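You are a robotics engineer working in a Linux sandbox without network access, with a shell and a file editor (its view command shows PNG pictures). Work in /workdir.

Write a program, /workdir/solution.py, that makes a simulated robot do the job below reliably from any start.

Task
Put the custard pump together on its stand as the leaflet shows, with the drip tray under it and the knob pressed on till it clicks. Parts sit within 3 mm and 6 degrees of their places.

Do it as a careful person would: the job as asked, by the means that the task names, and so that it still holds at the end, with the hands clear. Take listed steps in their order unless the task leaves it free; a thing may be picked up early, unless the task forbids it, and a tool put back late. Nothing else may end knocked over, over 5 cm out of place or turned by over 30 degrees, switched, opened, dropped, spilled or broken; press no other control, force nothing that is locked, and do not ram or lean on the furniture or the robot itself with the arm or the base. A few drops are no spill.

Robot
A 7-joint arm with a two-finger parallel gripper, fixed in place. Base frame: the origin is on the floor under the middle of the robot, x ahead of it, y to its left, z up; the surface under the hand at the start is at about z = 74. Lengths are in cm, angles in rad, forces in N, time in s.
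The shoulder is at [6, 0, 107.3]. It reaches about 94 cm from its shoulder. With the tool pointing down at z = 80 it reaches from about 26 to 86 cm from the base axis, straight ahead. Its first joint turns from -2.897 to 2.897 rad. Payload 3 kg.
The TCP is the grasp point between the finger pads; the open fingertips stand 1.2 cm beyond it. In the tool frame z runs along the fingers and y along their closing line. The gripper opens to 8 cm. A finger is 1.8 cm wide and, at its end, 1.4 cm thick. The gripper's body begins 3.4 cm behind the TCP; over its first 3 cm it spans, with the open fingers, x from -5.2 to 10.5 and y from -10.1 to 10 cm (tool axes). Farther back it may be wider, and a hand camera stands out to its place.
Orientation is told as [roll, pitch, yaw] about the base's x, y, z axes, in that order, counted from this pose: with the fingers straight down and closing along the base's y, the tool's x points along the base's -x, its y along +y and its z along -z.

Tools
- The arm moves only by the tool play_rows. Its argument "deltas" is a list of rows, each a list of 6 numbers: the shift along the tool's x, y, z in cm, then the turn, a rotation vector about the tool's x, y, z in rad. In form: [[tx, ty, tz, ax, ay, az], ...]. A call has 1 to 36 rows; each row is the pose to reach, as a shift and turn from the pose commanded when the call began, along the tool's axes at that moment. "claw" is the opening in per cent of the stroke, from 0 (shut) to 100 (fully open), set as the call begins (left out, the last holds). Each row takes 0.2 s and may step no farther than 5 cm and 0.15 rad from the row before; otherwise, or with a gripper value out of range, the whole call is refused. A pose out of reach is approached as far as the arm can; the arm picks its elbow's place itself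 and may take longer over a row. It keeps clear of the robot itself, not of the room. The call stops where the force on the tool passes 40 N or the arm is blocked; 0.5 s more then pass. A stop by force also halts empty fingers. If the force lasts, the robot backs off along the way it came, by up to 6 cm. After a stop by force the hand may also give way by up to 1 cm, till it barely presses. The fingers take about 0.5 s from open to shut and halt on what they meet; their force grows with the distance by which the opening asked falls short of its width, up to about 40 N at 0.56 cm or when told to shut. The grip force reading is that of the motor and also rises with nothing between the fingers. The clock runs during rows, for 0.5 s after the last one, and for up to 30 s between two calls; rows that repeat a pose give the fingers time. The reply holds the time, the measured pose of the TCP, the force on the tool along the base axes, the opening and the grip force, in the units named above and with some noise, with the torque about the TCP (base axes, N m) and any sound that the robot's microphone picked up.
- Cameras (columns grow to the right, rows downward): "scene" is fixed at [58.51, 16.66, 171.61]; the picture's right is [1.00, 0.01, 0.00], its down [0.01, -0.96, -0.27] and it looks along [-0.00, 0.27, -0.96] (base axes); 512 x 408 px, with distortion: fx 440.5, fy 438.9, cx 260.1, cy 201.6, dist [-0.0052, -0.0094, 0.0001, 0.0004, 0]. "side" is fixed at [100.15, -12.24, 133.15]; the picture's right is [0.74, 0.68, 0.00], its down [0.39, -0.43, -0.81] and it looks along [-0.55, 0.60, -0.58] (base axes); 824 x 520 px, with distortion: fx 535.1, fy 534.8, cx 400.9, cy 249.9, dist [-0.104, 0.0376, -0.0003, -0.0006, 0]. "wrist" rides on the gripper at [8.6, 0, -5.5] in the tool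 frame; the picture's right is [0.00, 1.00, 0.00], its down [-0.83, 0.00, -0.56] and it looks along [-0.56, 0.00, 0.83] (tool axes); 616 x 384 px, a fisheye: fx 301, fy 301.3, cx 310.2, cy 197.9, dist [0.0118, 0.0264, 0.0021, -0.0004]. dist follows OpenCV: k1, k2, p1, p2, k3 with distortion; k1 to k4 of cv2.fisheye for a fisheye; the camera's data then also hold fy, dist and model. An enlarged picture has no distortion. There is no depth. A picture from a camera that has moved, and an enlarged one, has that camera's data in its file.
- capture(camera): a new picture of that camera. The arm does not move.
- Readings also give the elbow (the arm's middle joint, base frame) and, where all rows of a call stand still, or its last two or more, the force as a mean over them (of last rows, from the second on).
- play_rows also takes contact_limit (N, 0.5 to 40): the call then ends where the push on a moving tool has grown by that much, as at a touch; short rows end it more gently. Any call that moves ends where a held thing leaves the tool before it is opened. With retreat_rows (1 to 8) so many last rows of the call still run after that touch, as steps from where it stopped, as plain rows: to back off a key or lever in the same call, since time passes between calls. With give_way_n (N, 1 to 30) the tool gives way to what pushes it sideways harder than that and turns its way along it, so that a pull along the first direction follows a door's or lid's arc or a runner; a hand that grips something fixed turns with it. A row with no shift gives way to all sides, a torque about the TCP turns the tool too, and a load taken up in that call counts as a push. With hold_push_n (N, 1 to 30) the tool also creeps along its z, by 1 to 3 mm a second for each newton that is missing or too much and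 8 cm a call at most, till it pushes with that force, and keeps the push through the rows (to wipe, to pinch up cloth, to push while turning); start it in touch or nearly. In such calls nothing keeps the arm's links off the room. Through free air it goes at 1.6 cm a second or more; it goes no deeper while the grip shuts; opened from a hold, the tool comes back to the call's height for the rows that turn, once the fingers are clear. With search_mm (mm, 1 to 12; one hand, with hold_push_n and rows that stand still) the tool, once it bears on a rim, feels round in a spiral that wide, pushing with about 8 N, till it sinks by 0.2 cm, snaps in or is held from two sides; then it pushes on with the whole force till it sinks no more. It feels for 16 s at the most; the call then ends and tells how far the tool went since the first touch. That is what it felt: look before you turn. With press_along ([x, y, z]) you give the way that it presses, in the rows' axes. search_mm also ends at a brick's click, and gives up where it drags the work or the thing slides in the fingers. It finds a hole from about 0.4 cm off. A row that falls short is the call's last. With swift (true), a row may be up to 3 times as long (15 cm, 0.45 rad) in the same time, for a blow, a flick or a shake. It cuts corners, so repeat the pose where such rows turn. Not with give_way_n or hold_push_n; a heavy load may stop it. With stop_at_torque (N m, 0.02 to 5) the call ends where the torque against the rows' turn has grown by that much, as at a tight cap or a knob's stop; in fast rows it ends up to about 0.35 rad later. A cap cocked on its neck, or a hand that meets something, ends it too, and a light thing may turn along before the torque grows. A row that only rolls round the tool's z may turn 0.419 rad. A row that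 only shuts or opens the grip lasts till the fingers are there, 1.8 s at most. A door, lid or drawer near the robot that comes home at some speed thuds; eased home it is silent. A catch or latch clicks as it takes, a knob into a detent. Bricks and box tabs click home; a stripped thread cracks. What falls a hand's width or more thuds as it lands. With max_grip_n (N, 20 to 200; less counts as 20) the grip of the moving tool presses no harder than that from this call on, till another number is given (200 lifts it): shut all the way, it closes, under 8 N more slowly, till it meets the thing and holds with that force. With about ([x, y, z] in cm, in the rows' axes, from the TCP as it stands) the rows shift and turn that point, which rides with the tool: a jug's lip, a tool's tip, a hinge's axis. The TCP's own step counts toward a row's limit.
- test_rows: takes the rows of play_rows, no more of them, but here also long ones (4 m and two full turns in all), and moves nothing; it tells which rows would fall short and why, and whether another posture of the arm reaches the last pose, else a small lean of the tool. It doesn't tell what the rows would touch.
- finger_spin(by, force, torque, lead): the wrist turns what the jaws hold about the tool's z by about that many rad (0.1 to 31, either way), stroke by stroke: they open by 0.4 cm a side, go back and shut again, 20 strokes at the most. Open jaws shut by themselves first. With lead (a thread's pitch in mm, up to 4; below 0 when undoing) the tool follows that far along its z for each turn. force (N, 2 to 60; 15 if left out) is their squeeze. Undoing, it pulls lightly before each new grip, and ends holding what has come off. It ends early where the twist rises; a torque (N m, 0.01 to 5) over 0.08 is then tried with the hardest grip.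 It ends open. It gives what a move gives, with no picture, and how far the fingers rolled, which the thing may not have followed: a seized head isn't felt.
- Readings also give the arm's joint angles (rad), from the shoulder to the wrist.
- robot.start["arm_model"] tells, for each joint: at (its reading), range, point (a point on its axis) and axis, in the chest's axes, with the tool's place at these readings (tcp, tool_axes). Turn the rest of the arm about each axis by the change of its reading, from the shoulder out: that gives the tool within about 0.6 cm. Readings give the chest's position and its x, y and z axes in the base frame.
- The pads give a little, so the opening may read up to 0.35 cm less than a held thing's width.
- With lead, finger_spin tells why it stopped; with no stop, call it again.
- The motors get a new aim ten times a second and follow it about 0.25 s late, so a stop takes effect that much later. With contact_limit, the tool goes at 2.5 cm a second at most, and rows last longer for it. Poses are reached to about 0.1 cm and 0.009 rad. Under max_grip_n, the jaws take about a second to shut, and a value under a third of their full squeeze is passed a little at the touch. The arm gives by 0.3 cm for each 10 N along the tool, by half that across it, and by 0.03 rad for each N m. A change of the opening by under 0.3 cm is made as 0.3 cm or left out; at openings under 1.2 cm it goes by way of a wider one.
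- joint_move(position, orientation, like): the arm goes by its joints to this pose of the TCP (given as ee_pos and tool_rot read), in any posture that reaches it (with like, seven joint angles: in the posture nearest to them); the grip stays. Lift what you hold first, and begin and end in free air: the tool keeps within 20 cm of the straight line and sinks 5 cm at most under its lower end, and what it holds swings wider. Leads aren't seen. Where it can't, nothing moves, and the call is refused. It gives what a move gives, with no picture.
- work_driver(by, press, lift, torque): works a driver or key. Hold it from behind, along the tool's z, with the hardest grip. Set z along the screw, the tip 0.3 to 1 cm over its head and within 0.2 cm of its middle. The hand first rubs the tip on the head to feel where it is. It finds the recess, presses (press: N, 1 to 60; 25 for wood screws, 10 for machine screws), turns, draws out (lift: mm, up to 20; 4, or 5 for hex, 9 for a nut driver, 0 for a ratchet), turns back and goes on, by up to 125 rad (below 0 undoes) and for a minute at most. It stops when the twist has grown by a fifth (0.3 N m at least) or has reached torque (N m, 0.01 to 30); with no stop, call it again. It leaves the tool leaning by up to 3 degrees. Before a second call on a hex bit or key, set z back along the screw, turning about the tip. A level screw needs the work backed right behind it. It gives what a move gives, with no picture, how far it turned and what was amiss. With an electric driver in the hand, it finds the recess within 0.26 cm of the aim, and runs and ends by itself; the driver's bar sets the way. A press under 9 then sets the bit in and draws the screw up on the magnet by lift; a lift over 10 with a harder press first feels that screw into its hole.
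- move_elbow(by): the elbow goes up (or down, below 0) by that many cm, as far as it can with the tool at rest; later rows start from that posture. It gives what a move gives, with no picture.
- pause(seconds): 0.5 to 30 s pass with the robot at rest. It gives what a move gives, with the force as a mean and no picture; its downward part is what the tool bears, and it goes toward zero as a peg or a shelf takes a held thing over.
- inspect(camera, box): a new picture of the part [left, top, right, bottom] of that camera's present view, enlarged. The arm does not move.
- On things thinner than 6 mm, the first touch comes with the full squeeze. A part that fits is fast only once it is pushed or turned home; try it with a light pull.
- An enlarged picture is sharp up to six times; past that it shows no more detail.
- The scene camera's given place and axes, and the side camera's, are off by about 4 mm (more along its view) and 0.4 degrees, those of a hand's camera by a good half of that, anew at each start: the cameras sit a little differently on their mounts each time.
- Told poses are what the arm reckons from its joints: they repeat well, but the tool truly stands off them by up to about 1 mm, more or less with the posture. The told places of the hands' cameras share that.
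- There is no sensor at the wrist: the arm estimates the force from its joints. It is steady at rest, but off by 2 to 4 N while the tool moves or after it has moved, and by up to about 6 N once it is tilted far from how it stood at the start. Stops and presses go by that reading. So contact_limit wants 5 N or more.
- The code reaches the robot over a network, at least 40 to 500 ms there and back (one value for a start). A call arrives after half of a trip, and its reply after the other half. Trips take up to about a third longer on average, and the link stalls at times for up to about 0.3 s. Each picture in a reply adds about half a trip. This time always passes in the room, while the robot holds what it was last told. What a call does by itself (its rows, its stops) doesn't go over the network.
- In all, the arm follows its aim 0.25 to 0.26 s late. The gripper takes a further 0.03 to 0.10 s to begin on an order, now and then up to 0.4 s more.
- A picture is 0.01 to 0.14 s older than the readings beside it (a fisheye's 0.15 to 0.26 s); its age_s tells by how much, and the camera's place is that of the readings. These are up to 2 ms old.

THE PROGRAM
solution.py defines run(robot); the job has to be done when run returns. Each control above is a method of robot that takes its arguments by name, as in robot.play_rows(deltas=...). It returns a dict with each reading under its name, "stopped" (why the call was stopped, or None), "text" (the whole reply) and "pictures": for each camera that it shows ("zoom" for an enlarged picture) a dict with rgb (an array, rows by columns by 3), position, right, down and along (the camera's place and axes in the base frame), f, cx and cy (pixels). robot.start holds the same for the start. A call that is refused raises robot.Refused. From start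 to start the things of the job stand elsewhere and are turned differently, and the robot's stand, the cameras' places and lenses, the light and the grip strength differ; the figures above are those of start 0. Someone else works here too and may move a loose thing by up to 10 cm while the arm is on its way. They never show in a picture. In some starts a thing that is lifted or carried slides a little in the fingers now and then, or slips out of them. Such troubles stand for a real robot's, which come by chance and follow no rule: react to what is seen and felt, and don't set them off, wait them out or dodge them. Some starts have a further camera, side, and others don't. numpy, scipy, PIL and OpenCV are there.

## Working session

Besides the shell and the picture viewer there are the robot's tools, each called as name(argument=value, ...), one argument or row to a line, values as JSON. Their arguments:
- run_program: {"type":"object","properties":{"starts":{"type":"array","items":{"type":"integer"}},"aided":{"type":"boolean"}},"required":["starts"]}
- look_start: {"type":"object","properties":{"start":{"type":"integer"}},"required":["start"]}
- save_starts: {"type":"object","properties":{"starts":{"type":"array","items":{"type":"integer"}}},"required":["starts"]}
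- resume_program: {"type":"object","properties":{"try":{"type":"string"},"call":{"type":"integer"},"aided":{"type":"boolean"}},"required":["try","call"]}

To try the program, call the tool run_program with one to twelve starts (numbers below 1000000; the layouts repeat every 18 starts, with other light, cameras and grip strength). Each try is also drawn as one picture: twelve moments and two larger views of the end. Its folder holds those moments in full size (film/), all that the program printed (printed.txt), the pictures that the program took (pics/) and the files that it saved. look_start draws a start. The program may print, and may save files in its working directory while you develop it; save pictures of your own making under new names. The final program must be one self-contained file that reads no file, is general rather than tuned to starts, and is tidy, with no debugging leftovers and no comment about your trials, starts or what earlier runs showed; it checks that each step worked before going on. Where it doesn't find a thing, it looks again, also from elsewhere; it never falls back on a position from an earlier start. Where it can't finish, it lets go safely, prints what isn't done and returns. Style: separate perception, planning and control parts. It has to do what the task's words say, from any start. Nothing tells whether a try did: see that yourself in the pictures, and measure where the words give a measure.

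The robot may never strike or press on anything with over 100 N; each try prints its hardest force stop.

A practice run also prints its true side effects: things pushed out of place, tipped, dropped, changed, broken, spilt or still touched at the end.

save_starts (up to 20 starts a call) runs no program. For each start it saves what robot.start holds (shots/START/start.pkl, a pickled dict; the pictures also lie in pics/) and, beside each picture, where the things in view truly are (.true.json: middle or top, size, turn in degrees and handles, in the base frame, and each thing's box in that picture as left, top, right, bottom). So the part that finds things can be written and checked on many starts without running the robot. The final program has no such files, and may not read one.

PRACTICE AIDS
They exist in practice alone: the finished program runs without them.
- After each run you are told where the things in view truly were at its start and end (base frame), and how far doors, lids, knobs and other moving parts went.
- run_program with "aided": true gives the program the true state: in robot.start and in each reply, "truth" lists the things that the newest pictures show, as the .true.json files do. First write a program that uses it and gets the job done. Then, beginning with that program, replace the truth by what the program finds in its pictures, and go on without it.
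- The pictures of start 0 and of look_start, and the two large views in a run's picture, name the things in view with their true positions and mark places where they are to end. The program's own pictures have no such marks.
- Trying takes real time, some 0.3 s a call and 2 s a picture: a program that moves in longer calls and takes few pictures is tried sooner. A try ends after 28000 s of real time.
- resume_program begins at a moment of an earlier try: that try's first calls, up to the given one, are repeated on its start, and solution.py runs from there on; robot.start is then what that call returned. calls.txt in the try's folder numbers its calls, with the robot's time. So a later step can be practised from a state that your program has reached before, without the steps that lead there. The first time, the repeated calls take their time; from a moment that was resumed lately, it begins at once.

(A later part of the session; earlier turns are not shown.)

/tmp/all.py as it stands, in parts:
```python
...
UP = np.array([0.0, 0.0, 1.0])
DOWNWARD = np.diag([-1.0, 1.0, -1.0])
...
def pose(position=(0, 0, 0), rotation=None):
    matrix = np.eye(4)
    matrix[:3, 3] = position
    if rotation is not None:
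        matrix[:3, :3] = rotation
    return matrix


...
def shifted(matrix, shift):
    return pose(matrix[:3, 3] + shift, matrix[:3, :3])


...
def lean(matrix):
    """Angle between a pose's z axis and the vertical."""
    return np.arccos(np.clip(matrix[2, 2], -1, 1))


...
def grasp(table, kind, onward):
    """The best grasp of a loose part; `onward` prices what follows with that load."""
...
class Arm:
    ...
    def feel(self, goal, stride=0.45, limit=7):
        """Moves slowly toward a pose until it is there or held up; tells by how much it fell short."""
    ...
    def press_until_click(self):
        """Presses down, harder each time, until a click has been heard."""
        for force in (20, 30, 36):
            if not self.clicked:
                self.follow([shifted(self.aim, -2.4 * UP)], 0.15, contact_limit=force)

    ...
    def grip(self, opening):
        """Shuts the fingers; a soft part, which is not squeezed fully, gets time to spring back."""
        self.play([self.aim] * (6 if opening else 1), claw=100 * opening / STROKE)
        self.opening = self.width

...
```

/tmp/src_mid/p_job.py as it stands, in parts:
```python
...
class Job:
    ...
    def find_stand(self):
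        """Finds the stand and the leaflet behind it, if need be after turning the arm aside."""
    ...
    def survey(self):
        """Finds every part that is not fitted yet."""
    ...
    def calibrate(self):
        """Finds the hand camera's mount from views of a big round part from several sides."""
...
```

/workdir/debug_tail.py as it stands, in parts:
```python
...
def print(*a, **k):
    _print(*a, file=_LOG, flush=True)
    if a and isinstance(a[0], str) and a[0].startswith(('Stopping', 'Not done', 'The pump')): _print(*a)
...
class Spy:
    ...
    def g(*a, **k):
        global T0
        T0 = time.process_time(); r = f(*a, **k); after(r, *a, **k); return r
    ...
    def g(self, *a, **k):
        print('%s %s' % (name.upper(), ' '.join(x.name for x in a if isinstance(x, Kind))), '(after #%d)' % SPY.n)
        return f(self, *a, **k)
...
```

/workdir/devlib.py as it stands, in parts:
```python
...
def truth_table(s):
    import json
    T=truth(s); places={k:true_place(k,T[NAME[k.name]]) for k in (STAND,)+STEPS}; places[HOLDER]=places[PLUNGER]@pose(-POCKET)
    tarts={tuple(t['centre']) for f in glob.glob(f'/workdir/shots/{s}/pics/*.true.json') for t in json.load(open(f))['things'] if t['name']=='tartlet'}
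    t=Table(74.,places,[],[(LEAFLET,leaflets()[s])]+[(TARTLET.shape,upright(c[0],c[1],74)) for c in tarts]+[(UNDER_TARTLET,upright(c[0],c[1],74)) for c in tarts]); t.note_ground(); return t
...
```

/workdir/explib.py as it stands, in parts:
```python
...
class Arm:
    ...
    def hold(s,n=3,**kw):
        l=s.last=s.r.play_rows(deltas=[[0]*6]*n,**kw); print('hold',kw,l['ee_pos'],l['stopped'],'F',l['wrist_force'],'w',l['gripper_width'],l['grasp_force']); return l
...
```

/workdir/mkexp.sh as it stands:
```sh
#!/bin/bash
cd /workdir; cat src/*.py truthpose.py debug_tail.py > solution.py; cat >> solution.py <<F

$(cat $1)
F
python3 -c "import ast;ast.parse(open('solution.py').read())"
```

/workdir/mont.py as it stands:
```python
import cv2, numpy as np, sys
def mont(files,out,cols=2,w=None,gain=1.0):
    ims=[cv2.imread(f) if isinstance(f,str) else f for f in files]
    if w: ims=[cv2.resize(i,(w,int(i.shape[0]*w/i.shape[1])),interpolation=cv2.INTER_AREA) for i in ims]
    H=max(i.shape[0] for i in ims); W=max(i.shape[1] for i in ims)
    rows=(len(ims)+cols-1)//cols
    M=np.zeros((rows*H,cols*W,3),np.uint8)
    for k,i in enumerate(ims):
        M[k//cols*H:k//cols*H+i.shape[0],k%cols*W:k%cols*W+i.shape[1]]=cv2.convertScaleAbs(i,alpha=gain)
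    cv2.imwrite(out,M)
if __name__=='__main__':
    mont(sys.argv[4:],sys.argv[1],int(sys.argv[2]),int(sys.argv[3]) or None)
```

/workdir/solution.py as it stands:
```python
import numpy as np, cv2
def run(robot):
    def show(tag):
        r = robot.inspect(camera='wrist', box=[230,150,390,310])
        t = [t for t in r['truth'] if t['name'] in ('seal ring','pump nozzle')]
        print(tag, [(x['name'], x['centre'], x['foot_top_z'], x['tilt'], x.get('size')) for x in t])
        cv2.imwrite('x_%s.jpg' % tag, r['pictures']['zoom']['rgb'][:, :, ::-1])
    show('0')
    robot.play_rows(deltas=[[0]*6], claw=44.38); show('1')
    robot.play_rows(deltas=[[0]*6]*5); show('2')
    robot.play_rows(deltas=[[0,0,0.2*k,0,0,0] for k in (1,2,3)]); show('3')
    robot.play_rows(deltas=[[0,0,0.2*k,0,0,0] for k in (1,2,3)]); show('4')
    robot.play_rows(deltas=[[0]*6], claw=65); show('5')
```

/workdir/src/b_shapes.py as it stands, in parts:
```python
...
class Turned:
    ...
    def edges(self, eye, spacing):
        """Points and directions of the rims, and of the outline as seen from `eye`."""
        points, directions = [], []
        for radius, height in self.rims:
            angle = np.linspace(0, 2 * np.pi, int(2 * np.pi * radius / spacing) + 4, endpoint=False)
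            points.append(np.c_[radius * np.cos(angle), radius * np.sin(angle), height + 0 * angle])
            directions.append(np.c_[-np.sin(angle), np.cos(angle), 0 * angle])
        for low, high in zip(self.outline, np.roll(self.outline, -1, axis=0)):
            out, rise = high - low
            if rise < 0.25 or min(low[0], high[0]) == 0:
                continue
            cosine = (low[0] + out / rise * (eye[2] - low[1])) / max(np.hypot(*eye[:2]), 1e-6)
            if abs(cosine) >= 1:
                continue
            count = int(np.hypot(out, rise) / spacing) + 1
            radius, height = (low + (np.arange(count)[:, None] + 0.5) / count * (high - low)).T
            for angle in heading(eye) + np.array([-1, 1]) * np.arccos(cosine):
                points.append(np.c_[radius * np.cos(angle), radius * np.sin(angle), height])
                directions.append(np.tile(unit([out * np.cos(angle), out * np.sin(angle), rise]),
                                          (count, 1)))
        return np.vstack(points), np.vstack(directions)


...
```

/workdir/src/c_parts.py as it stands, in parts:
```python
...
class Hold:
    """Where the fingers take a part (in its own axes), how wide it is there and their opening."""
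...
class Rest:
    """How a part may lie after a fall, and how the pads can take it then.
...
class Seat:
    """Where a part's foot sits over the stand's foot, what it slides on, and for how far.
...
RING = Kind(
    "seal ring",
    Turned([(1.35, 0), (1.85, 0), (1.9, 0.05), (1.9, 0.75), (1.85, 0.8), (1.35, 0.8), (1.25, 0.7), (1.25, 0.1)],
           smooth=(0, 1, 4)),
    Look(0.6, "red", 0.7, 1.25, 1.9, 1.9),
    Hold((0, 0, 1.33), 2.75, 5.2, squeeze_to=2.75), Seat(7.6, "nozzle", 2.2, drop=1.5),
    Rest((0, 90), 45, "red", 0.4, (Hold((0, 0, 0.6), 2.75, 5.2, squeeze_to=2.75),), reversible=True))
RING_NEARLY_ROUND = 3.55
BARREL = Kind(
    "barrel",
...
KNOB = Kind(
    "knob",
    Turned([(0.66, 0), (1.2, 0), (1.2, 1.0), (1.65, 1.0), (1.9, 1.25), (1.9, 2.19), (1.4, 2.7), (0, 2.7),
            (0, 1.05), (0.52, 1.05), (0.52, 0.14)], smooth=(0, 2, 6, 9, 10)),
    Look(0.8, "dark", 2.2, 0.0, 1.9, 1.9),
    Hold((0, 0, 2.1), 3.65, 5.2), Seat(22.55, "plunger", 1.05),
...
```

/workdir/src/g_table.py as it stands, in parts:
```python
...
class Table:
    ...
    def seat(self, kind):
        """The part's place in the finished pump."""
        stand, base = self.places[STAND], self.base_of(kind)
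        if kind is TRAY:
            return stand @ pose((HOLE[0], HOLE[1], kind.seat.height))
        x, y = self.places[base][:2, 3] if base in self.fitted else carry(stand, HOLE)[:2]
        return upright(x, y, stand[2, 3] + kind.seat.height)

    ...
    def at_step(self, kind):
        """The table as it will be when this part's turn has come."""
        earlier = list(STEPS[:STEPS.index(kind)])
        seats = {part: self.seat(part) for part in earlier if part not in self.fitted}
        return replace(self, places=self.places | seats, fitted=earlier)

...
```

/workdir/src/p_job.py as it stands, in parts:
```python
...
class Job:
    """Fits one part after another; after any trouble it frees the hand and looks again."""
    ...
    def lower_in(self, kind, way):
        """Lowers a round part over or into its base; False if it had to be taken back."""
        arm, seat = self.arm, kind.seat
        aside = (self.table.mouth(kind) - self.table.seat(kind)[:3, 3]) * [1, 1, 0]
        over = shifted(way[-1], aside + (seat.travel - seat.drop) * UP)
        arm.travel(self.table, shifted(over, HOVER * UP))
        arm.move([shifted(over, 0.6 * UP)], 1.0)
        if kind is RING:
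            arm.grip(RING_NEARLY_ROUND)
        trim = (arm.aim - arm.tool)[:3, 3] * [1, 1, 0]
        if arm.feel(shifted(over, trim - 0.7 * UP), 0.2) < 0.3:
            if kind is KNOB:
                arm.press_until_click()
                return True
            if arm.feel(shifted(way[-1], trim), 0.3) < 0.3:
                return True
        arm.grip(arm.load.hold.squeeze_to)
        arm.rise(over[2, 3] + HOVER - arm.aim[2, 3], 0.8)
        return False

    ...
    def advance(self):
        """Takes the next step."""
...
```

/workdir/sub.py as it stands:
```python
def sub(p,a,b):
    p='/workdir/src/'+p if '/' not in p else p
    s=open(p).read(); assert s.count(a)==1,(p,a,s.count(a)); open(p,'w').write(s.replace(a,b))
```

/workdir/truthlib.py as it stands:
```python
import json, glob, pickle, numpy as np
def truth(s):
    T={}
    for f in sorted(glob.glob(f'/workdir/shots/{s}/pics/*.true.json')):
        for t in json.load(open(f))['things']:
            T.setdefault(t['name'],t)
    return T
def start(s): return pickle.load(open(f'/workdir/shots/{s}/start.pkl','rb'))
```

resume_program(
  try="026_start19",
  call=89,
  aided=true,
)

```text
start 19: the program ran to its end; ended at 174 s after 11 calls; force stops 0; side effects: none; picture: runs/028_start19/film.png
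truly, at the start (base frame, cm): custard pump stand middle [58.8, 44.6, 77.8], turned -45.0 degrees; drip tray middle [48.2, 29.8, 74.9], turned -65.0 degrees; pump nozzle middle [49.0, 50.4, 76.4], turned -123.0 degrees; seal ring middle [62.2, 25.5, 74.4], turned -151.0 degrees; pump barrel middle [83.4, 30.3, 76.6], turned 99.0 degrees; plunger spring middle [62.5, 16.6, 75.3], turned 162.0 degrees; custard hopper middle [43.6, 59.8, 77.6], turned -59.0 degrees; pump plunger middle [70.6, 31.3, 80.1], turned -40.0 degrees; custard sieve middle [27.2, 54.1, 75.0], turned -74.0 degrees; hopper lid middle [37.4, 40.5, 75.3], turned -93.0 degrees; plunger knob middle [68.5, 21.3, 75.3], turned -179.0 degrees
truly, at the end (base frame, cm): custard pump stand middle [58.8, 44.6, 77.8], turned -45.0 degrees; drip tray middle [56.3, 42.1, 76.4], turned -45.0 degrees; pump nozzle middle [57.4, 43.2, 81.4], turned 177.0 degrees; seal ring middle [56.7, 43.5, 83.4], turned -112.0 degrees; pump barrel middle [83.4, 30.3, 76.6], turned 99.0 degrees; plunger spring middle [62.5, 16.6, 75.3], turned 162.0 degrees; custard hopper middle [43.6, 59.8, 77.6], turned -59.0 degrees; pump plunger middle [70.6, 31.3, 80.1], turned -40.0 degrees; custard sieve middle [27.2, 54.1, 75.0], turned -74.0 degrees; hopper lid middle [37.4, 40.5, 75.3], turned -93.0 degrees; plunger knob middle [68.5, 21.3, 75.3], turned -179.0 degrees; pump parts holder middle [68.4, 33.1, 75.1], turned -40.0 degrees; custard pump leaflet middle [73.5, 59.9, 87.3], turned -44.0 degrees; tartlet middle [85.7, 17.1, 75.5], turned -125.0 degrees; narrow tray middle [82.7, 14.1, 74.4], turned -45.0 degrees; tartlet middle [79.8, 11.2, 75.5], turned -175.0 degrees
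0 [('pump nozzle', [57.4, 43.2, 81.4], [79.0, 83.8], 0, [2.4, 2.4, 4.8]), ('seal ring', [57.3, 43.2, 84.8], [84.4, 85.2], 0, [3.8, 3.8, 0.8])]
1 [('pump nozzle', [57.4, 43.2, 81.4], [79.0, 83.8], 0, [2.4, 2.4, 4.8]), ('seal ring', [56.7, 43.5, 83.4], [81.6, 85.2], 56, [3.8, 3.8, 0.8])]
2 [('pump nozzle', [57.4, 43.2, 81.4], [79.0, 83.8], 0, [2.4, 2.4, 4.8]), ('seal ring', [56.7, 43.5, 83.4], [81.6, 85.2], 56, [3.8, 3.8, 0.8])]
3 [('pump nozzle', [57.4, 43.2, 81.4], [79.0, 83.8], 0, [2.4, 2.4, 4.8]), ('seal ring', [56.7, 43.5, 83.4], [81.6, 85.2], 56, [3.8, 3.8, 0.8])]
4 [('pump nozzle', [57.4, 43.2, 81.4], [79.0, 83.8], 0, [2.4, 2.4, 4.8]), ('seal ring', [56.7, 43.5, 83.4], [81.6, 85.2], 56, [3.8, 3.8, 0.8])]
5 [('pump nozzle', [57.4, 43.2, 81.4], [79.0, 83.8], 0, [2.4, 2.4, 4.8]), ('seal ring', [56.7, 43.5, 83.4], [81.6, 85.2], 56, [3.8, 3.8, 0.8])]
```

```bash
cd /workdir && python3 mont.py /tmp/m.png 2 500 runs/028_start19/x_0.jpg runs/028_start19/x_1.jpg
```

```text
(no output)
```

View /tmp/m.png

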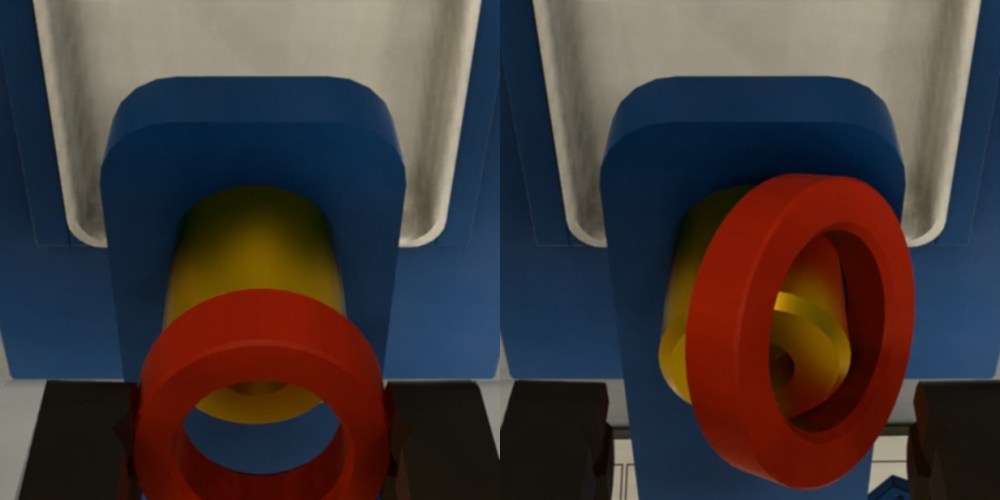

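```bash
cd /workdir && cat > ringexp.py <<'E'
import numpy as np, cv2
OFF = (0.0, 0.0); DOWN = 0.8
def run(robot):
    def show(tag):
        r = robot.inspect(camera='wrist', box=[230,170,390,330])
        print(tag, [(x['centre'], x['tilt']) for x in r['truth'] if x['name'] in ('seal ring',)], end='; ')
        cv2.imwrite('x_%s.jpg' % tag, r['pictures']['zoom']['rgb'][:, :, ::-1])
    robot.play_rows(deltas=[[OFF[0],OFF[1],DOWN*k/4,0,0,0] for k in (0,1,2,3,4,4)]); show('0')
    robot.play_rows(deltas=[[0]*6]*6, claw=44.38); show('1')
    robot.play_rows(deltas=[[0,0,0.2*k,0,0,0] for k in (1,2,3,3)]); show('2')
    robot.play_rows(deltas=[[0]*6], claw=65); show('3')
E
sed 's/^OFF = .*/OFF = (0.0, 0.12); DOWN = 0.8/' ringexp.py > solution.py
```

```text
(no output)
```

resume_program(
  try="026_start19",
  call=89,
  aided=true,
)

```text
start 19: the program ran to its end; ended at 172 s after 8 calls; force stops 0; side effects: none; picture: runs/029_start19/film.png
truly, at the start (base frame, cm): custard pump stand middle [58.8, 44.6, 77.8], turned -45.0 degrees; drip tray middle [48.2, 29.8, 74.9], turned -65.0 degrees; pump nozzle middle [49.0, 50.4, 76.4], turned -123.0 degrees; seal ring middle [62.2, 25.5, 74.4], turned -151.0 degrees; pump barrel middle [83.4, 30.3, 76.6], turned 99.0 degrees; plunger spring middle [62.5, 16.6, 75.3], turned 162.0 degrees; custard hopper middle [43.6, 59.8, 77.6], turned -59.0 degrees; pump plunger middle [70.6, 31.3, 80.1], turned -40.0 degrees; custard sieve middle [27.2, 54.1, 75.0], turned -74.0 degrees; hopper lid middle [37.4, 40.5, 75.3], turned -93.0 degrees; plunger knob middle [68.5, 21.3, 75.3], turned -179.0 degrees
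truly, at the end (base frame, cm): custard pump stand middle [58.8, 44.6, 77.8], turned -45.0 degrees; drip tray middle [56.3, 42.1, 76.4], turned -45.0 degrees; pump nozzle middle [57.4, 43.2, 81.4], turned 176.0 degrees; seal ring middle [56.7, 43.6, 83.4], turned -118.0 degrees; pump barrel middle [83.4, 30.3, 76.6], turned 99.0 degrees; plunger spring middle [62.5, 16.6, 75.3], turned 162.0 degrees; custard hopper middle [43.6, 59.8, 77.6], turned -59.0 degrees; pump plunger middle [70.6, 31.3, 80.1], turned -40.0 degrees; custard sieve middle [27.2, 54.1, 75.0], turned -74.0 degrees; hopper lid middle [37.4, 40.5, 75.3], turned -93.0 degrees; plunger knob middle [68.5, 21.3, 75.3], turned -179.0 degrees; pump parts holder middle [68.4, 33.1, 75.1], turned -40.0 degrees; custard pump leaflet middle [73.5, 59.9, 87.3], turned -44.0 degrees; tartlet middle [85.7, 17.1, 75.5], turned -125.0 degrees; narrow tray middle [82.7, 14.1, 74.4], turned -45.0 degrees; tartlet middle [79.8, 11.2, 75.5], turned -175.0 degrees
0 [([57.2, 43.3, 84.2], 1)]; 1 [([56.7, 43.6, 83.4], 56)]; 2 [([56.7, 43.6, 83.4], 56)]; 3 [([56.7, 43.6, 83.4], 56)];
```

```bash
cd /workdir && cat test_plan.py devlib.py | head -120; cat build.sh
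```

```text
exec(open('/workdir/devlib.py').read())
for s in map(int,sys.argv[1:]):
    t=truth_table(s); out=[]; t0=time.time()
    for k in STEPS:
        for _ in range(4):
            p=preparation(t,k)
            if p is None: break
            out.append('[%s -> %s]'%(p[0].name,(p[1]-t.places[p[0]])[:2,3].round())); t.places[p[0]]=p[1]
        g=grasp(t,k,way_in)
        if g.tools is None: out.append(k.name.split()[-1][:4]+' NONE')
        else:
            tool=g.tools[-1]; ld=g.load; w=way_in(t.without(k),ld)
            try: r=np.vstack(route(t.without(k),way_out(t,ld,tool,False)[-1],w.tools[0],k.hold.opening,ld)); z='%d'%r[:,2,3].max()
            except Trouble: z='NOROUTE'
            out.append('%s %d/%.0f/%s'%(k.name.split()[-1][:4],round(np.degrees(np.arcsin(-tool[2,0]))),g.cost,z)+(str((inverse(t.seat(k))@w.tools[1]@ld.place)[:3,3].round(1)) if k is TRAY else ''))
        t.places[k]=t.seat(k)
        if k in (RING,KNOB): out.append('tamp%.0f'%way_onto(t,k,Job.TAMPING[k]).cost)
        t.fitted.append(k)
    print(s,' '.join(out),'%.0fs'%(time.time()-t0))
import glob,sys,time,pickle
sys.path.insert(0,'/workdir')
SRC=''.join(open(f).read() for f in sorted(glob.glob('/workdir/src/*.py')))
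exec(compile(SRC,'/tmp/all.py','exec')); open('/tmp/all.py','w').write(SRC)
from truthlib import truth,start
import mont
np.set_printoptions(precision=2,suppress=True,linewidth=170)
exec(open('/workdir/truthpose.py').read())
def leaflets():
    try: return pickle.load(open('/workdir/leaflets.pkl','rb'))
    except Exception:
        L=[]
        for s in range(18):
            c=np.array(truth(s)['custard pump stand']['centre']); c[2]=74
            L.append(Overview(View(start(s)['pictures']['scene']),c,48).find_leaflet(c).place)
        pickle.dump(L,open('/workdir/leaflets.pkl','wb')); return L
def truth_table(s):
    import json
    T=truth(s); places={k:true_place(k,T[NAME[k.name]]) for k in (STAND,)+STEPS}; places[HOLDER]=places[PLUNGER]@pose(-POCKET)
    tarts={tuple(t['centre']) for f in glob.glob(f'/workdir/shots/{s}/pics/*.true.json') for t in json.load(open(f))['things'] if t['name']=='tartlet'}
    t=Table(74.,places,[],[(LEAFLET,leaflets()[s])]+[(TARTLET.shape,upright(c[0],c[1],74)) for c in tarts]+[(UNDER_TARTLET,upright(c[0],c[1],74)) for c in tarts]); t.note_ground(); return t
def loadpic(f):
    import json
    d=json.load(open(f[:-3]+'json')); d['rgb']=cv2.imread(f)[:,:,::-1].copy(); return d
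def draw(view,shape,place,tag=''):
    im=view.rgb[:,:,::-1].copy()
    for u in Tracing(view,shape,place).pixels(place): cv2.circle(im,tuple(np.int32(np.round(u*16))),14,(255,0,255),-1,cv2.LINE_AA,4)
    cv2.putText(im,tag,(5,22),0,.7,(0,255,0),2); return im
KINDS={k.name:k for k in (STAND,HOLDER,TARTLET)+STEPS}
def load_views(run,d):
    out=[]
    for v in d['views']:
        view=View(loadpic(picfiles(run)[v['n']]),v['mount'])
        if v['screens']:
            view.screens=Built(*[(({'leaflet':LEAFLET,'under':UNDER_TARTLET}.get(s) or KINDS[s].shape) if isinstance(s,str) else Slab(*s),p) for s,p in v['screens']])
        out.append(view)
    return out
def records(run,fn): return [d for d in pickle.load(open('/workdir/runs/%s/fits.pkl'%run,'rb')) if d['fn']==fn]
def err(kind,place,t):
    c=carry(place,[0,-1.6*(kind is TRAY),0.9 if kind is TRAY else kind.shape.height/2])
    return c-t['centre']

@cache
def picfiles(run):
    import re
    ns=[int(m) for m in re.findall(r'#(\d+) (?:inspect|capture)',open('/workdir/runs/%s/log.txt'%run).read())]
    fs=sorted((f for f in glob.glob('/workdir/runs/%s/pics/*.png'%run) if '/000_' not in f),key=lambda f:int(f.split('/')[-1].split('_')[0]))
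    return dict(zip(ns,fs[-len(ns):]))
#!/bin/bash
cd /workdir
cat src/*.py > solution.py
if [ "$1" != final ]; then cat truthpose.py debug_tail.py >> solution.py; fi
python3 -c "import ast;ast.parse(open('solution.py').read())" && wc -l solution.py
```

```bash
cd /workdir && cp -r src /tmp/src_before_wall && python3 - <<'E'
from sub import sub
sub('c_parts.py','''    Hold((0, 0, 1.33), 2.75, 5.2, squeeze_to=2.75), Seat(7.6, "nozzle", 2.2, drop=1.5),
    Rest((0, 90), 45, "red", 0.4, (Hold((0, 0, 0.6), 2.75, 5.2, squeeze_to=2.75),), reversible=True))
RING_NEARLY_ROUND = 3.55
''','''    Hold((0, 1.43, 1.6), 0.95, 1.45), Seat(7.6, "nozzle", 2.2, drop=1.83),
    Rest((0, 90), 45, "red", 0.4, (Hold((0, 0, 0.6), 2.75, 5.2, squeeze_to=2.75),), reversible=True))
''')
sub('p_job.py','''        if kind is RING:
            arm.grip(RING_NEARLY_ROUND)
''','')
sub('p_job.py','''        if arm.feel(shifted(over, trim - 0.7 * UP), 0.2) < 0.3:''','''        if arm.feel(shifted(over, trim - min(0.7, seat.travel - seat.drop) * UP), 0.2) < 0.3:''')
E
cat > exp_ring2.py <<'E'
def _run(robot):
    job = Job(robot); table = job.table; arm = job.arm
    job.scout.find_stand(); job.scout.survey(); job.scout.calibrate()
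    while len(table.fitted) < 3:
        job.advance()
E
./mkexp.sh exp_ring2.py
cat > tp_ring.py <<'E'
exec(open('/workdir/devlib.py').read())
for s in range(18):
    t=truth_table(s).at_step(RING); g=grasp(t,RING,way_in)
    print(s, 'r ring %.0f seat %.0f'%(np.hypot(*t.places[RING][:2,3]),np.hypot(*t.seat(RING)[:2,3])), '%.1f'%g.cost, None if g.tools is None else round(np.degrees(lean(g.tools[-1]@pose(rotation=DOWNWARD)))))
E
python3 tp_ring.py
```

```text
0 r ring 62 seat 60 inf None
1 r ring 67 seat 72 inf None
2 r ring 68 seat 71 inf None
3 r ring 68 seat 78 inf None
4 r ring 70 seat 58 inf None
5 r ring 77 seat 71 inf None
6 r ring 66 seat 70 inf None
7 r ring 77 seat 75 inf None
8 r ring 70 seat 69 inf None
9 r ring 66 seat 74 inf None
10 r ring 55 seat 72 inf None
11 r ring 52 seat 62 inf None
12 r ring 51 seat 63 inf None
13 r ring 86 seat 72 inf None
14 r ring 67 seat 74 inf None
15 r ring 73 seat 69 inf None
16 r ring 59 seat 74 inf None
17 r ring 64 seat 73 inf None
```

```bash
cd /workdir && python3 - <<'E'
from sub import sub
sub('c_parts.py','drop=1.83','drop=1.92')
sub('p_job.py','''        if arm.feel(shifted(over, trim - min(0.7, seat.travel - seat.drop) * UP), 0.2) < 0.3:
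            if kind is KNOB:
                arm.press_until_click()
                return True
            if arm.feel(shifted(way[-1], trim), 0.3) < 0.3:
                return True
        arm.grip(arm.load.hold.squeeze_to)
''','''        if arm.feel(shifted(over, trim - (0.4 if kind is RING else 0.7) * UP), 0.2) < 0.27:
            if kind is KNOB:
                arm.press_until_click()
            if kind in (RING, KNOB) or arm.feel(shifted(way[-1], trim), 0.3) < 0.3:
                return True
''')
E
./mkexp.sh exp_ring2.py; python3 tp_ring.py
```

```text
0 r ring 62 seat 60 8.6 0
1 r ring 67 seat 72 8.6 0
2 r ring 68 seat 71 8.6 0
3 r ring 68 seat 78 8.6 0
4 r ring 70 seat 58 8.6 0
5 r ring 77 seat 71 8.6 0
6 r ring 66 seat 70 8.7 0
7 r ring 77 seat 75 8.6 0
8 r ring 70 seat 69 8.6 0
9 r ring 66 seat 74 8.6 0
10 r ring 55 seat 72 8.6 0
11 r ring 52 seat 62 9.0 0
12 r ring 51 seat 63 8.6 0
13 r ring 86 seat 72 9.2 0
14 r ring 67 seat 74 8.6 0
15 r ring 73 seat 69 8.6 0
16 r ring 59 seat 74 8.6 0
17 r ring 64 seat 73 8.6 0
```

run_program(
  starts=[19,21],
  aided=true,
)

```text
start 19: the program ran to its end; ended at 156 s after 84 calls; force stops 0; side effects: cp seal is still touched; picture: runs/030_start19/film.png
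truly, at the start (base frame, cm): custard pump stand middle [58.8, 44.6, 77.8], turned -45.0 degrees; drip tray middle [48.2, 29.8, 74.9], turned -65.0 degrees; pump nozzle middle [49.0, 50.4, 76.4], turned -123.0 degrees; seal ring middle [62.2, 25.5, 74.4], turned -151.0 degrees; pump barrel middle [83.4, 30.3, 76.6], turned 99.0 degrees; plunger spring middle [62.5, 16.6, 75.3], turned 162.0 degrees; custard hopper middle [43.6, 59.8, 77.6], turned -59.0 degrees; pump plunger middle [70.6, 31.3, 80.1], turned -40.0 degrees; custard sieve middle [27.2, 54.1, 75.0], turned -74.0 degrees; hopper lid middle [37.4, 40.5, 75.3], turned -93.0 degrees; plunger knob middle [68.5, 21.3, 75.3], turned -179.0 degrees
truly, at the end (base frame, cm): custard pump stand middle [58.8, 44.6, 77.8], turned -45.0 degrees; drip tray middle [56.3, 42.1, 76.4], turned -45.0 degrees; pump nozzle middle [57.4, 43.2, 81.4], turned 177.0 degrees; seal ring middle [62.1, 25.6, 78.0], turned -151.0 degrees; pump barrel middle [83.4, 30.3, 76.6], turned 99.0 degrees; plunger spring middle [62.5, 16.6, 75.3], turned 162.0 degrees; custard hopper middle [43.6, 59.8, 77.6], turned -59.0 degrees; pump plunger middle [70.6, 31.3, 80.1], turned -40.0 degrees; custard sieve middle [27.2, 54.1, 75.0], turned -74.0 degrees; hopper lid middle [37.4, 40.5, 75.3], turned -93.0 degrees; plunger knob middle [68.5, 21.3, 75.3], turned -179.0 degrees; pump parts holder middle [68.4, 33.1, 75.1], turned -40.0 degrees; tartlet middle [79.8, 11.2, 75.5], turned -175.0 degrees; tartlet middle [73.8, 5.2, 75.5], turned 135.0 degrees; narrow tray middle [82.7, 14.1, 74.4], turned -45.0 degrees; tartlet middle [85.7, 17.1, 75.5], turned -125.0 degrees
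<run_path>.Trouble: the seal ring cannot be put in as it is held

start 21: the program ran to its end; ended at 144 s after 91 calls; force stops 0; side effects: cp seal is still touched; picture: runs/030_start21/film.png
truly, at the start (base frame, cm): custard pump stand middle [63.0, 49.1, 77.8], turned -38.0 degrees; drip tray middle [52.9, 29.5, 74.9], turned 10.0 degrees; pump nozzle middle [59.7, 18.5, 76.4], turned -129.0 degrees; seal ring middle [64.9, 21.0, 74.4], turned -3.0 degrees; pump barrel middle [73.1, 23.8, 76.6], turned -122.0 degrees; plunger spring middle [88.5, 33.4, 75.3], turned -1.0 degrees; custard hopper middle [52.0, 64.3, 77.6], turned 157.0 degrees; pump plunger middle [80.5, 38.1, 80.1], turned -13.0 degrees; custard sieve middle [31.9, 61.5, 75.0], turned -54.0 degrees; hopper lid middle [40.4, 46.7, 75.3], turned 68.0 degrees; plunger knob middle [65.8, 35.4, 75.3], turned -48.0 degrees
truly, at the end (base frame, cm): custard pump stand middle [63.0, 49.1, 77.8], turned -38.0 degrees; drip tray middle [60.8, 46.3, 76.4], turned -39.0 degrees; pump nozzle middle [61.8, 47.5, 81.4], turned -101.0 degrees; seal ring middle [61.8, 47.4, 88.2], turned 27.0 degrees; pump barrel middle [73.1, 23.8, 76.6], turned -122.0 degrees; plunger spring middle [88.5, 33.4, 75.3], turned -1.0 degrees; custard hopper middle [52.0, 64.3, 77.6], turned 157.0 degrees; pump plunger middle [80.5, 38.1, 80.1], turned -13.0 degrees; custard sieve middle [31.9, 61.5, 75.0], turned -54.0 degrees; hopper lid middle [40.4, 46.7, 75.3], turned 68.0 degrees; plunger knob middle [65.8, 35.4, 75.3], turned -48.0 degrees; pump parts holder middle [77.8, 38.7, 75.1], turned -13.0 degrees; custard pump leaflet middle [85.3, 61.4, 87.3], turned -48.0 degrees; tartlet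 middle [89.2, 20.6, 75.5], turned -125.0 degrees; narrow tray middle [86.3, 17.7, 74.4], turned -45.0 degrees; tartlet middle [83.3, 14.7, 75.5], turned -175.0 degrees
<run_path>.Trouble: the seal ring cannot be put in as it is held
```

```bash
cd /workdir && for s in 19 21; do awk '/^FIT seal ring/{f=1} /^FIT barrel/{f=0} f' runs/030_start$s/log.txt | grep -v "find wide\|find zoom\|placed\|^  File\|^    [ ~^a-z]" | cut -c1-190 | head -24; echo; done; python3 mont.py /tmp/m.png 3 400 runs/030_start19/fit_*held_ring* runs/030_start21/fit_*held_ring*
```

```text
FIT seal ring (after #75)
PICK seal ring (after #75)
  #76 play_[1] {'claw': 18.12} t143 [57.46, 43.13, 90.34] F[0.2, 0.1, -2.0] w1.41/0 q3=-0.15 
  #77 joint[0]  t144 [61.65, 26.38, 90.33] F[-0.4, 3.1, -1.1] w1.41/0 q3=0.01 
  #78 play_[6]  t146 [61.53, 26.42, 82.6] F[0.1, -0.1, 0.0] w1.41/0 q3=0.01 
  #79 inspect wrist
   resting seal ring 0.51 moved [-0.09  0.32  0.  ] err [-0.01 -0.01  0.02] tilt 0.0/0
  #80 play_[5]  t149 [61.49, 26.8, 80.05] F[1.2, -0.8, 0.7] w1.41/0 q3=0.01 
  #81 play_[11] {'contact_limit': 7} t152 [61.48, 26.77, 75.57] F[0.2, 1.2, 0.0] w1.41/0 q3=0.01 
  #82 play_[1] {'claw': 0.0} t154 [61.48, 26.77, 75.58] F[0.2, 1.2, 0.1] w0.84/41 q3=0.01 
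  #83 inspect wrist
   shares red [0.2  0.66 0.79]
   held seal ring 0.50/0.00 slid [-0.02  0.06 -0.01] turn [-0.1   0.25 -0.  ] err [-0.05 -0.02  0.03] tilt 0.3/0 nom err [-0.03 -0.09  0.02] 
  #84 play_[6]  t156 [61.45, 26.77, 79.15] F[-0.2, 1.6, -2.8] w0.84/41 q3=0.01 
Traceback (most recent call last):
<run_path>.Trouble: the seal ring cannot be put in as it is held

real time 125 cpu 28

FIT seal ring (after #78)
PICK seal ring (after #78)
  #79 play_[1] {'claw': 18.12} t124 [61.76, 47.44, 90.74] F[0.8, -0.4, -0.4] w1.40/0 q3=0.17 
  #80 joint[0]  t127 [65.32, 34.03, 90.62] F[-0.6, 0.6, -0.2] w1.40/0 q3=-0.01 
  #81 joint[0]  t128 [65.85, 19.33, 90.64] F[0.6, 1.0, 0.5] w1.40/0 q3=0.01 
  #82 play_[6]  t131 [65.8, 19.28, 82.59] F[-0.1, 0.5, 1.8] w1.40/0 q3=0.01 
  #83 inspect wrist
   resting seal ring 0.52 moved [-0.62  0.34 -0.01] err [-0.03  0.04  0.01] tilt 0.0/0
  #84 play_[5]  t133 [65.19, 19.7, 80.1] F[0.9, -0.2, 1.6] w1.40/0 q3=0.01 
  #85 play_[11] {'contact_limit': 7} t136 [65.24, 19.68, 75.6] F[0.0, -0.5, 1.0] w1.40/0 q3=0.01 
  #86 play_[1] {'claw': 0.0} t137 [65.24, 19.68, 75.61] F[-0.1, -0.4, 1.0] w0.86/29 q3=0.01 
  #87 inspect wrist
   shares red [0.43 0.51 0.79]
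   held seal ring 0.46/0.00 slid [ 0.08 -0.01 -0.01] turn [ 0.09  0.13 -0.01] err [-0.11  0.03  0.02] tilt 0.2/0 nom err [-0.03  0.06  0.01] 
  #88 play_[6]  t140 [65.19, 19.64, 79.14] F[0.3, 1.0, -1.0] w0.86/29 q3=0.01 
  #89 play_[14]  t143 [62.79, 46.43, 89.35] F[1.5, -1.0, 1.0] w0.86/29 q3=0.17 
  #90 inspect wrist
   shares red [0.2  0.39 0.78]
   held seal ring 0.42/0.46 slid [-0.08 -0.01 -0.  ] turn [ 0.   -0.34  0.  ] err [-0.01  0.02 -0.03] tilt 0.1/0 nom err [-0.02  0.04 -0.05] 
  #91 inspect wrist
   resting nozzle 0.50 moved [-0.01  0.08  0.01] err [-0.07  0.02 -0.01] tilt 0.0/0
Traceback (most recent call last):
<run_path>.Trouble: the seal ring cannot be put in as it is held
```

View /tmp/m.png

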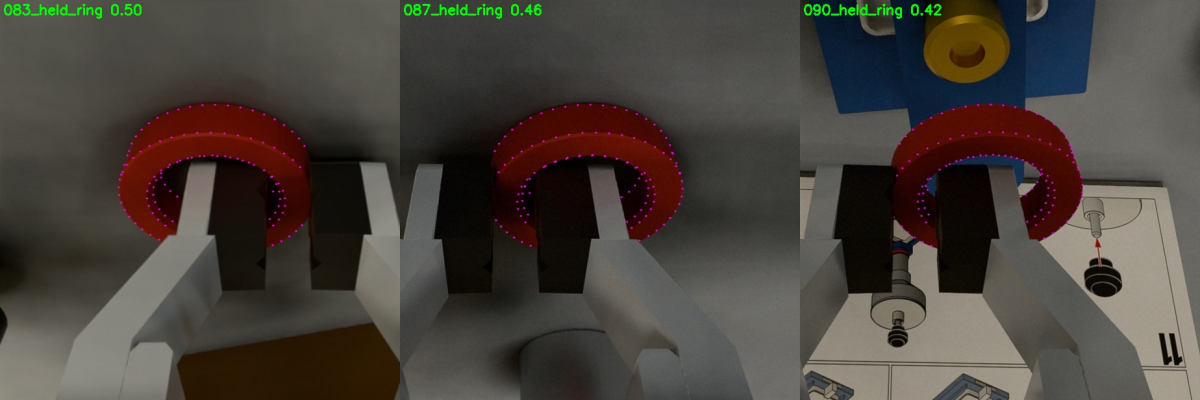

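```bash
cd /workdir && python3 - <<'E'
from sub import sub
sub('c_parts.py','Hold((0, 1.43, 1.6), 0.95, 1.45), Seat(7.6, "nozzle", 2.2, drop=1.92)','Hold((0, 1.4, 1.6), 0.85, 1.45), Seat(7.6, "nozzle", 2.2, drop=2.2)')
sub('b_shapes.py','''        """Points and directions of the rims, and of the outline as seen from `eye`."""
        points, directions = [], []''','''        """Points and directions of the rims, and of the outline as seen from `eye`."""
        points, directions = [np.zeros((0, 3))], [np.zeros((0, 3))]''')
E
./mkexp.sh exp_ring2.py; cat src/e_fit.py src/d_view.py
```

```text
@dataclass
class Match:
    place: np.ndarray
    score: float


def nudged(place, frame, motion):
    """The pose after a small shift and turn (six numbers) in the axes of `frame`."""
    return frame @ pose(motion[:3], turn(motion[3:])) @ inverse(frame) @ place


def edge_pull(tracing, edges, place, frame, reach):
    """The normal equations of the small motion that brings traced points onto the edges found for them."""
    found, normals, weights = edges
    pixels = tracing.pixels(place)
    errors = np.sum((pixels - found) * normals, axis=1)
    slopes = np.array([np.sum((tracing.pixels(nudged(place, frame, 1e-4 * motion)) - pixels) * normals, axis=1) / 1e-4
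                       for motion in np.eye(6)])
    weighted = slopes * weights * 25 / len(pixels) / ((0.4 * reach) ** 2 + errors ** 2)
    return weighted @ slopes.T, -weighted @ errors


def polish(views, shape, start, slack, frame, reach=6.0):
    """Slides a shape onto the pictures' edges. `slack` is the spread allowed to each of its six motions."""
    slack, place, tracings = np.maximum(slack, 1e-6), start, []
    for stage, span in enumerate(np.maximum(reach * 0.62 ** np.arange(6), 2.0)):
        if stage % 2 == 0:
            tracings = [tracing for view in views if len((tracing := Tracing(view, shape, place)).points) >= 12]
        if not tracings:
            return Match(place, 0.0)
        edges = [tracing.nearest_edges(place, span) for tracing in tracings]
        for _ in range(3):
            stiffness, pull = map(sum, zip(*(edge_pull(*pair, place, frame, span) for pair in zip(tracings, edges))))
            moved = inverse(frame) @ place @ inverse(start) @ frame
            strain = np.clip(np.r_[moved[:3, 3], turn_vector(moved)] / slack, -30, 30)
            step = np.linalg.solve(stiffness * np.outer(slack, slack) + np.eye(6), pull * slack - strain)
            place = nudged(place, frame, step * slack)
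    scores = [tracing.agreement(place, place[None], np.clip(tracing.view.scale(place[:3, 3]) / 40, 1.0, 2.0))[0]
              for tracing in tracings]
    return Match(place, float(sum(scores) / len(views)))


def best_of(matches):
    return max(matches, key=lambda match: match.score)


def scan(views, shape, guesses, directions, span, keep=3, lifts=(0,), pitch=None):
    """Tries each guess on a grid of shifts along two directions, at each of the lifts.

    Gives the best poses and the grid's step in pixels.
    """
    scale = views[0].scale(guesses[0][:3, 3])
    count = int(span / pitch + 0.5 if pitch else np.clip(span * scale / 1.5, 2, 18 if len(guesses) < 4 else 9))
    steps = np.linspace(-span, span, 2 * count + 1)
    shifts = np.array(list(itertools.product(steps, steps, lifts))) @ np.vstack([directions, UP])
    step = span / count * scale
    found = []
    for guess in guesses:
        others = np.repeat(guess[None], len(shifts), axis=0)
        others[:, :3, 3] += shifts
        scores = sum(Tracing(view, shape, guess, 140 // len(views)).agreement(guess, others, max(0.6 * step, 1.0))
                     for view in views)
        for _ in range(2):
            best = scores.argmax()
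            found.append(Match(others[best].copy(), float(scores[best])))
            scores[np.linalg.norm(shifts - shifts[best], axis=1) < 2.5 * span / count] = -1
    return sorted(found, key=lambda match: -match.score)[:keep], step


def locate(view, shape, guesses, span, slack):
    """The best pose of a shape near the guesses, which may be off by `span` along the table."""
    found, step = scan([view], shape, guesses, np.eye(3)[:2], span)
    return best_of(polish([view], shape, match.place, slack, pose(middle_of(shape, match.place)), 2 + 1.5 * step)
                   for match in found)


def spun(place, turns):
    return [place @ upright(0, 0, 0, 2 * np.pi * index / turns) for index in range(turns)]


def calibrate(views, shape, places, level):
    """The hand camera's mount and the true pose of a round thing, from its views from several sides.

    The last number tells by how much the views still disagree.
    """
    start = pose([*np.median([place[:2, 3] for place in places], axis=0), level], places[0][:3, :3])
    spread = np.r_[np.full(3, 0.25), np.full(3, 0.004), 2.0, 2.0, 0.08, 0.004, np.full(3 * len(views), 0.035)]

    def unpack(values):
        return (pose(values[:3], turn(values[3:6])),
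                [shifted(start, values[6:9] + wobble) for wobble in values[10:].reshape(-1, 3)])

    values = np.zeros(len(spread))
    for reach in (5.0, 3.0, 2.0, 2.0):
        tracings = [Tracing(view, shape, place) for view, place in zip(views, places)]
        edges = [tracing.nearest_edges(place, reach) for tracing, place in zip(tracings, places)]

        def residuals(scaled):
            trial, spots = unpack(scaled * spread)
            errors = [scaled]
            for tracing, (found, normals, weights), spot in zip(tracings, edges, spots):
                local = carry(inverse(tracing.view.told @ trial) @ spot, tracing.points * (1 + scaled[9] * spread[9]))
                error = np.sum((tracing.view.pixels(local) - found) * normals, axis=1)
                errors.append(0.3 * weights * np.arcsinh(error / 0.7))
            return np.concatenate(errors)

        values = least_squares(residuals, values, max_nfev=30).x
        mount, places = unpack(values * spread)
        for view in views:
            view.camera = view.told @ mount
    return mount, shifted(start, (values * spread)[6:9]), np.abs((values * spread)[10:]).max()

# ======================================================================================
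# Perception: pictures and fitting shapes to their edges
# ======================================================================================

class View:
    """A picture with its camera.

    `mount` corrects the told camera pose, in the camera's axes; `screens` is a shape that hides what is behind it;
    `heed`, if set, tells for each pixel how far edges next to it count.
    """

    def __init__(self, picture, mount=None):
        self.rgb = np.ascontiguousarray(picture["rgb"][..., :3])
        self.size = np.array(self.rgb.shape[1::-1])
        self.gain = float(np.clip(130 / (np.percentile(self.rgb[::8, ::8], 70) + 1), 1, 3))
        axes = np.column_stack([picture[name] for name in ("right", "down", "along")])
        self.told = pose(picture["position"], Rotation.from_matrix(axes).as_matrix())
        self.camera = self.told if mount is None else self.told @ mount
        self.focal = np.array([picture["f"], picture.get("fy", picture["f"])])
        self.middle = np.array([picture["cx"], picture["cy"]])
        self.lens = picture.get("model")
        self.dist = picture.get("dist")
        self.screens = self.heed = None
        self._slopes = {}

    @property
    def eye(self):
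        return self.camera[:3, 3]

    def pixels(self, local):
        """Pixels of points given in the camera's axes."""
        flat = local[..., :2] / np.maximum(local[..., 2:], 1e-3)
        squared = np.sum(flat ** 2, axis=-1, keepdims=True)
        if self.lens == "fisheye":
            angle = np.arctan(np.sqrt(squared))
            bent = angle * (1 + sum(k * angle ** (2 * n + 2) for n, k in enumerate(self.dist)))
            flat = flat * bent / np.maximum(np.sqrt(squared), 1e-9)
        elif self.lens:
            k1, k2, p1, p2, k3 = self.dist
            squared = np.minimum(squared, 1.5)
            skew = np.array([p2, p1])
            flat = (flat * (1 + squared * (k1 + squared * (k2 + squared * k3)) + 2 * (flat @ skew)[..., None])
                    + skew * squared)
        return flat * self.focal + self.middle

    def project(self, points):
        return self.pixels(carry(inverse(self.camera), points))

    def shows(self, pixels, margin=2):
        return np.all((pixels >= margin) & (pixels <= self.size - 1 - margin), axis=-1)

    def scale(self, point):
        """Pixels per cm at a point."""
        return self.focal[0] / max(carry(inverse(self.camera), point)[2], 1.0)

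    def softened(self, blur):
        """The picture blurred and, where it is dim, brightened."""
        return cv2.GaussianBlur(np.float32(self.rgb) * self.gain, (0, 0), blur)

    def slopes(self, blur):
        """The colour gradient's second moments (xx, xy, yy) at each pixel."""
        blur = max(0.8, round(blur * 2) / 2)
        if blur not in self._slopes:
            soft = self.softened(blur)
            across = cv2.Sobel(soft, -1, 1, 0, scale=blur * 2.5 / 8)
            down = cv2.Sobel(soft, -1, 0, 1, scale=blur * 2.5 / 8)
            self._slopes[blur] = np.dstack([(across * across).mean(axis=2), (across * down).mean(axis=2),
                                            (down * down).mean(axis=2)])
            if self.heed is not None:
                self._slopes[blur] *= np.minimum(4 * cv2.GaussianBlur(self.heed, (0, 0), blur + 2), 1)[..., None] ** 2
        return self._slopes[blur]


def sample(image, pixels):
    """Image values at fractional pixels, given as a 2-D array of pairs."""
    pixels = np.float32(pixels)
    return cv2.remap(image, pixels[..., 0], pixels[..., 1], cv2.INTER_LINEAR, borderMode=cv2.BORDER_REPLICATE)


def hidden(points, eye, shape, depth=14.0):
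    """Which points the shape hides from the eye."""
    steps = np.concatenate([np.arange(0.06, 1.0, 0.05), np.arange(1.0, depth, 0.12)])
    return shape.contains(points[:, None] + unit(eye - points)[:, None] * steps[:, None]).any(axis=1)


class Tracing:
    """The edges of a shape that one view shows, at a supposed pose; `share` is their part of those that face it."""

    def __init__(self, view, shape, place, count=260):
        self.view = view
        eye = carry(inverse(place), view.eye)
        finest = 2.0 / view.scale(place[:3, 3])
        spacing = max(len(skeleton(shape)) * 0.35 / count, finest)
        for _ in range(2):
            points, directions = shape.edges(eye, spacing)
            facing = ~hidden(points, eye, shape)
            shown = facing & view.shows(view.project(carry(place, points)), 4)
            if view.screens is not None and shown.any():
                shown[shown] = ~hidden(carry(place, points[shown]), view.eye, view.screens, 25.0)
            self.points, self.directions, self.share = points[shown], directions[shown], shown.sum() / max(facing.sum(), 1)
            if len(self.points) > 0.6 * count or spacing < 1.3 * finest:
                break
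            spacing = max(spacing * max(len(self.points) / count, 0.15), finest)

    def pixels(self, place):
        return self.view.project(carry(place, self.points))

    def normals(self, place):
        along = unit(self.view.project(carry(place, self.points + 0.01 * self.directions)) - self.pixels(place))
        return along[:, ::-1] * [1, -1]

    def agreement(self, place, others, blur):
        """For each of the other poses, the mean sign of a matching edge under the traced points."""
        if not len(self.points):
            return np.zeros(len(others))
        across, down = np.float32(self.normals(place)).T
        to_camera = inverse(self.view.camera) @ others
        local = self.points @ to_camera[:, :3, :3].transpose(0, 2, 1) + to_camera[:, None, :3, 3]
        xx, xy, yy = np.moveaxis(sample(self.view.slopes(blur), self.view.pixels(local)), -1, 0)
        strength = np.sqrt(xx + yy + 1e-6)
        aligned = (xx * across ** 2 + 2 * xy * across * down + yy * down ** 2) / strength ** 2
        return np.mean((aligned ** 4 - 0.27) * strength / (strength + 12), axis=1)

    def nearest_edges(self, place, reach):
        """Pixels, normals and weights of the best edge within reach of each traced point."""
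        pixels, normals = self.pixels(place), self.normals(place)
        steps = np.arange(-np.ceil(reach) - 2, np.ceil(reach) + 2.1, 0.5)
        lines = pixels[:, None] + steps[:, None] * normals[:, None]
        soft = self.view.softened(0.7)
        beside = normals[:, None, ::-1] * [1, -1]
        colours = np.mean([sample(soft, lines + side * beside) for side in (-2, -1, 0, 1, 2)], axis=0)
        slope = np.sqrt(np.mean((colours[:, 4:] - colours[:, :-4]) ** 2, axis=2))
        before, here, after = slope[:, :-2], slope[:, 1:-1], slope[:, 2:]
        steps = steps[3:-3]
        merit = np.where((here >= before) & (here > after), np.sqrt(here), 0) * np.exp(-(steps / reach) ** 2)
        best = (np.arange(len(pixels)), merit.argmax(axis=1))
        curve = np.minimum(before[best] - 2 * here[best] + after[best], -1e-6)
        offset = steps[best[1]] + np.clip(0.25 * (before[best] - after[best]) / curve, -0.5, 0.5)
        strength = np.where(merit[best] > 0, np.maximum(here[best] - 1.5, 0), 0)
        return pixels + offset[:, None] * normals, normals, strength / (strength + 6)
```

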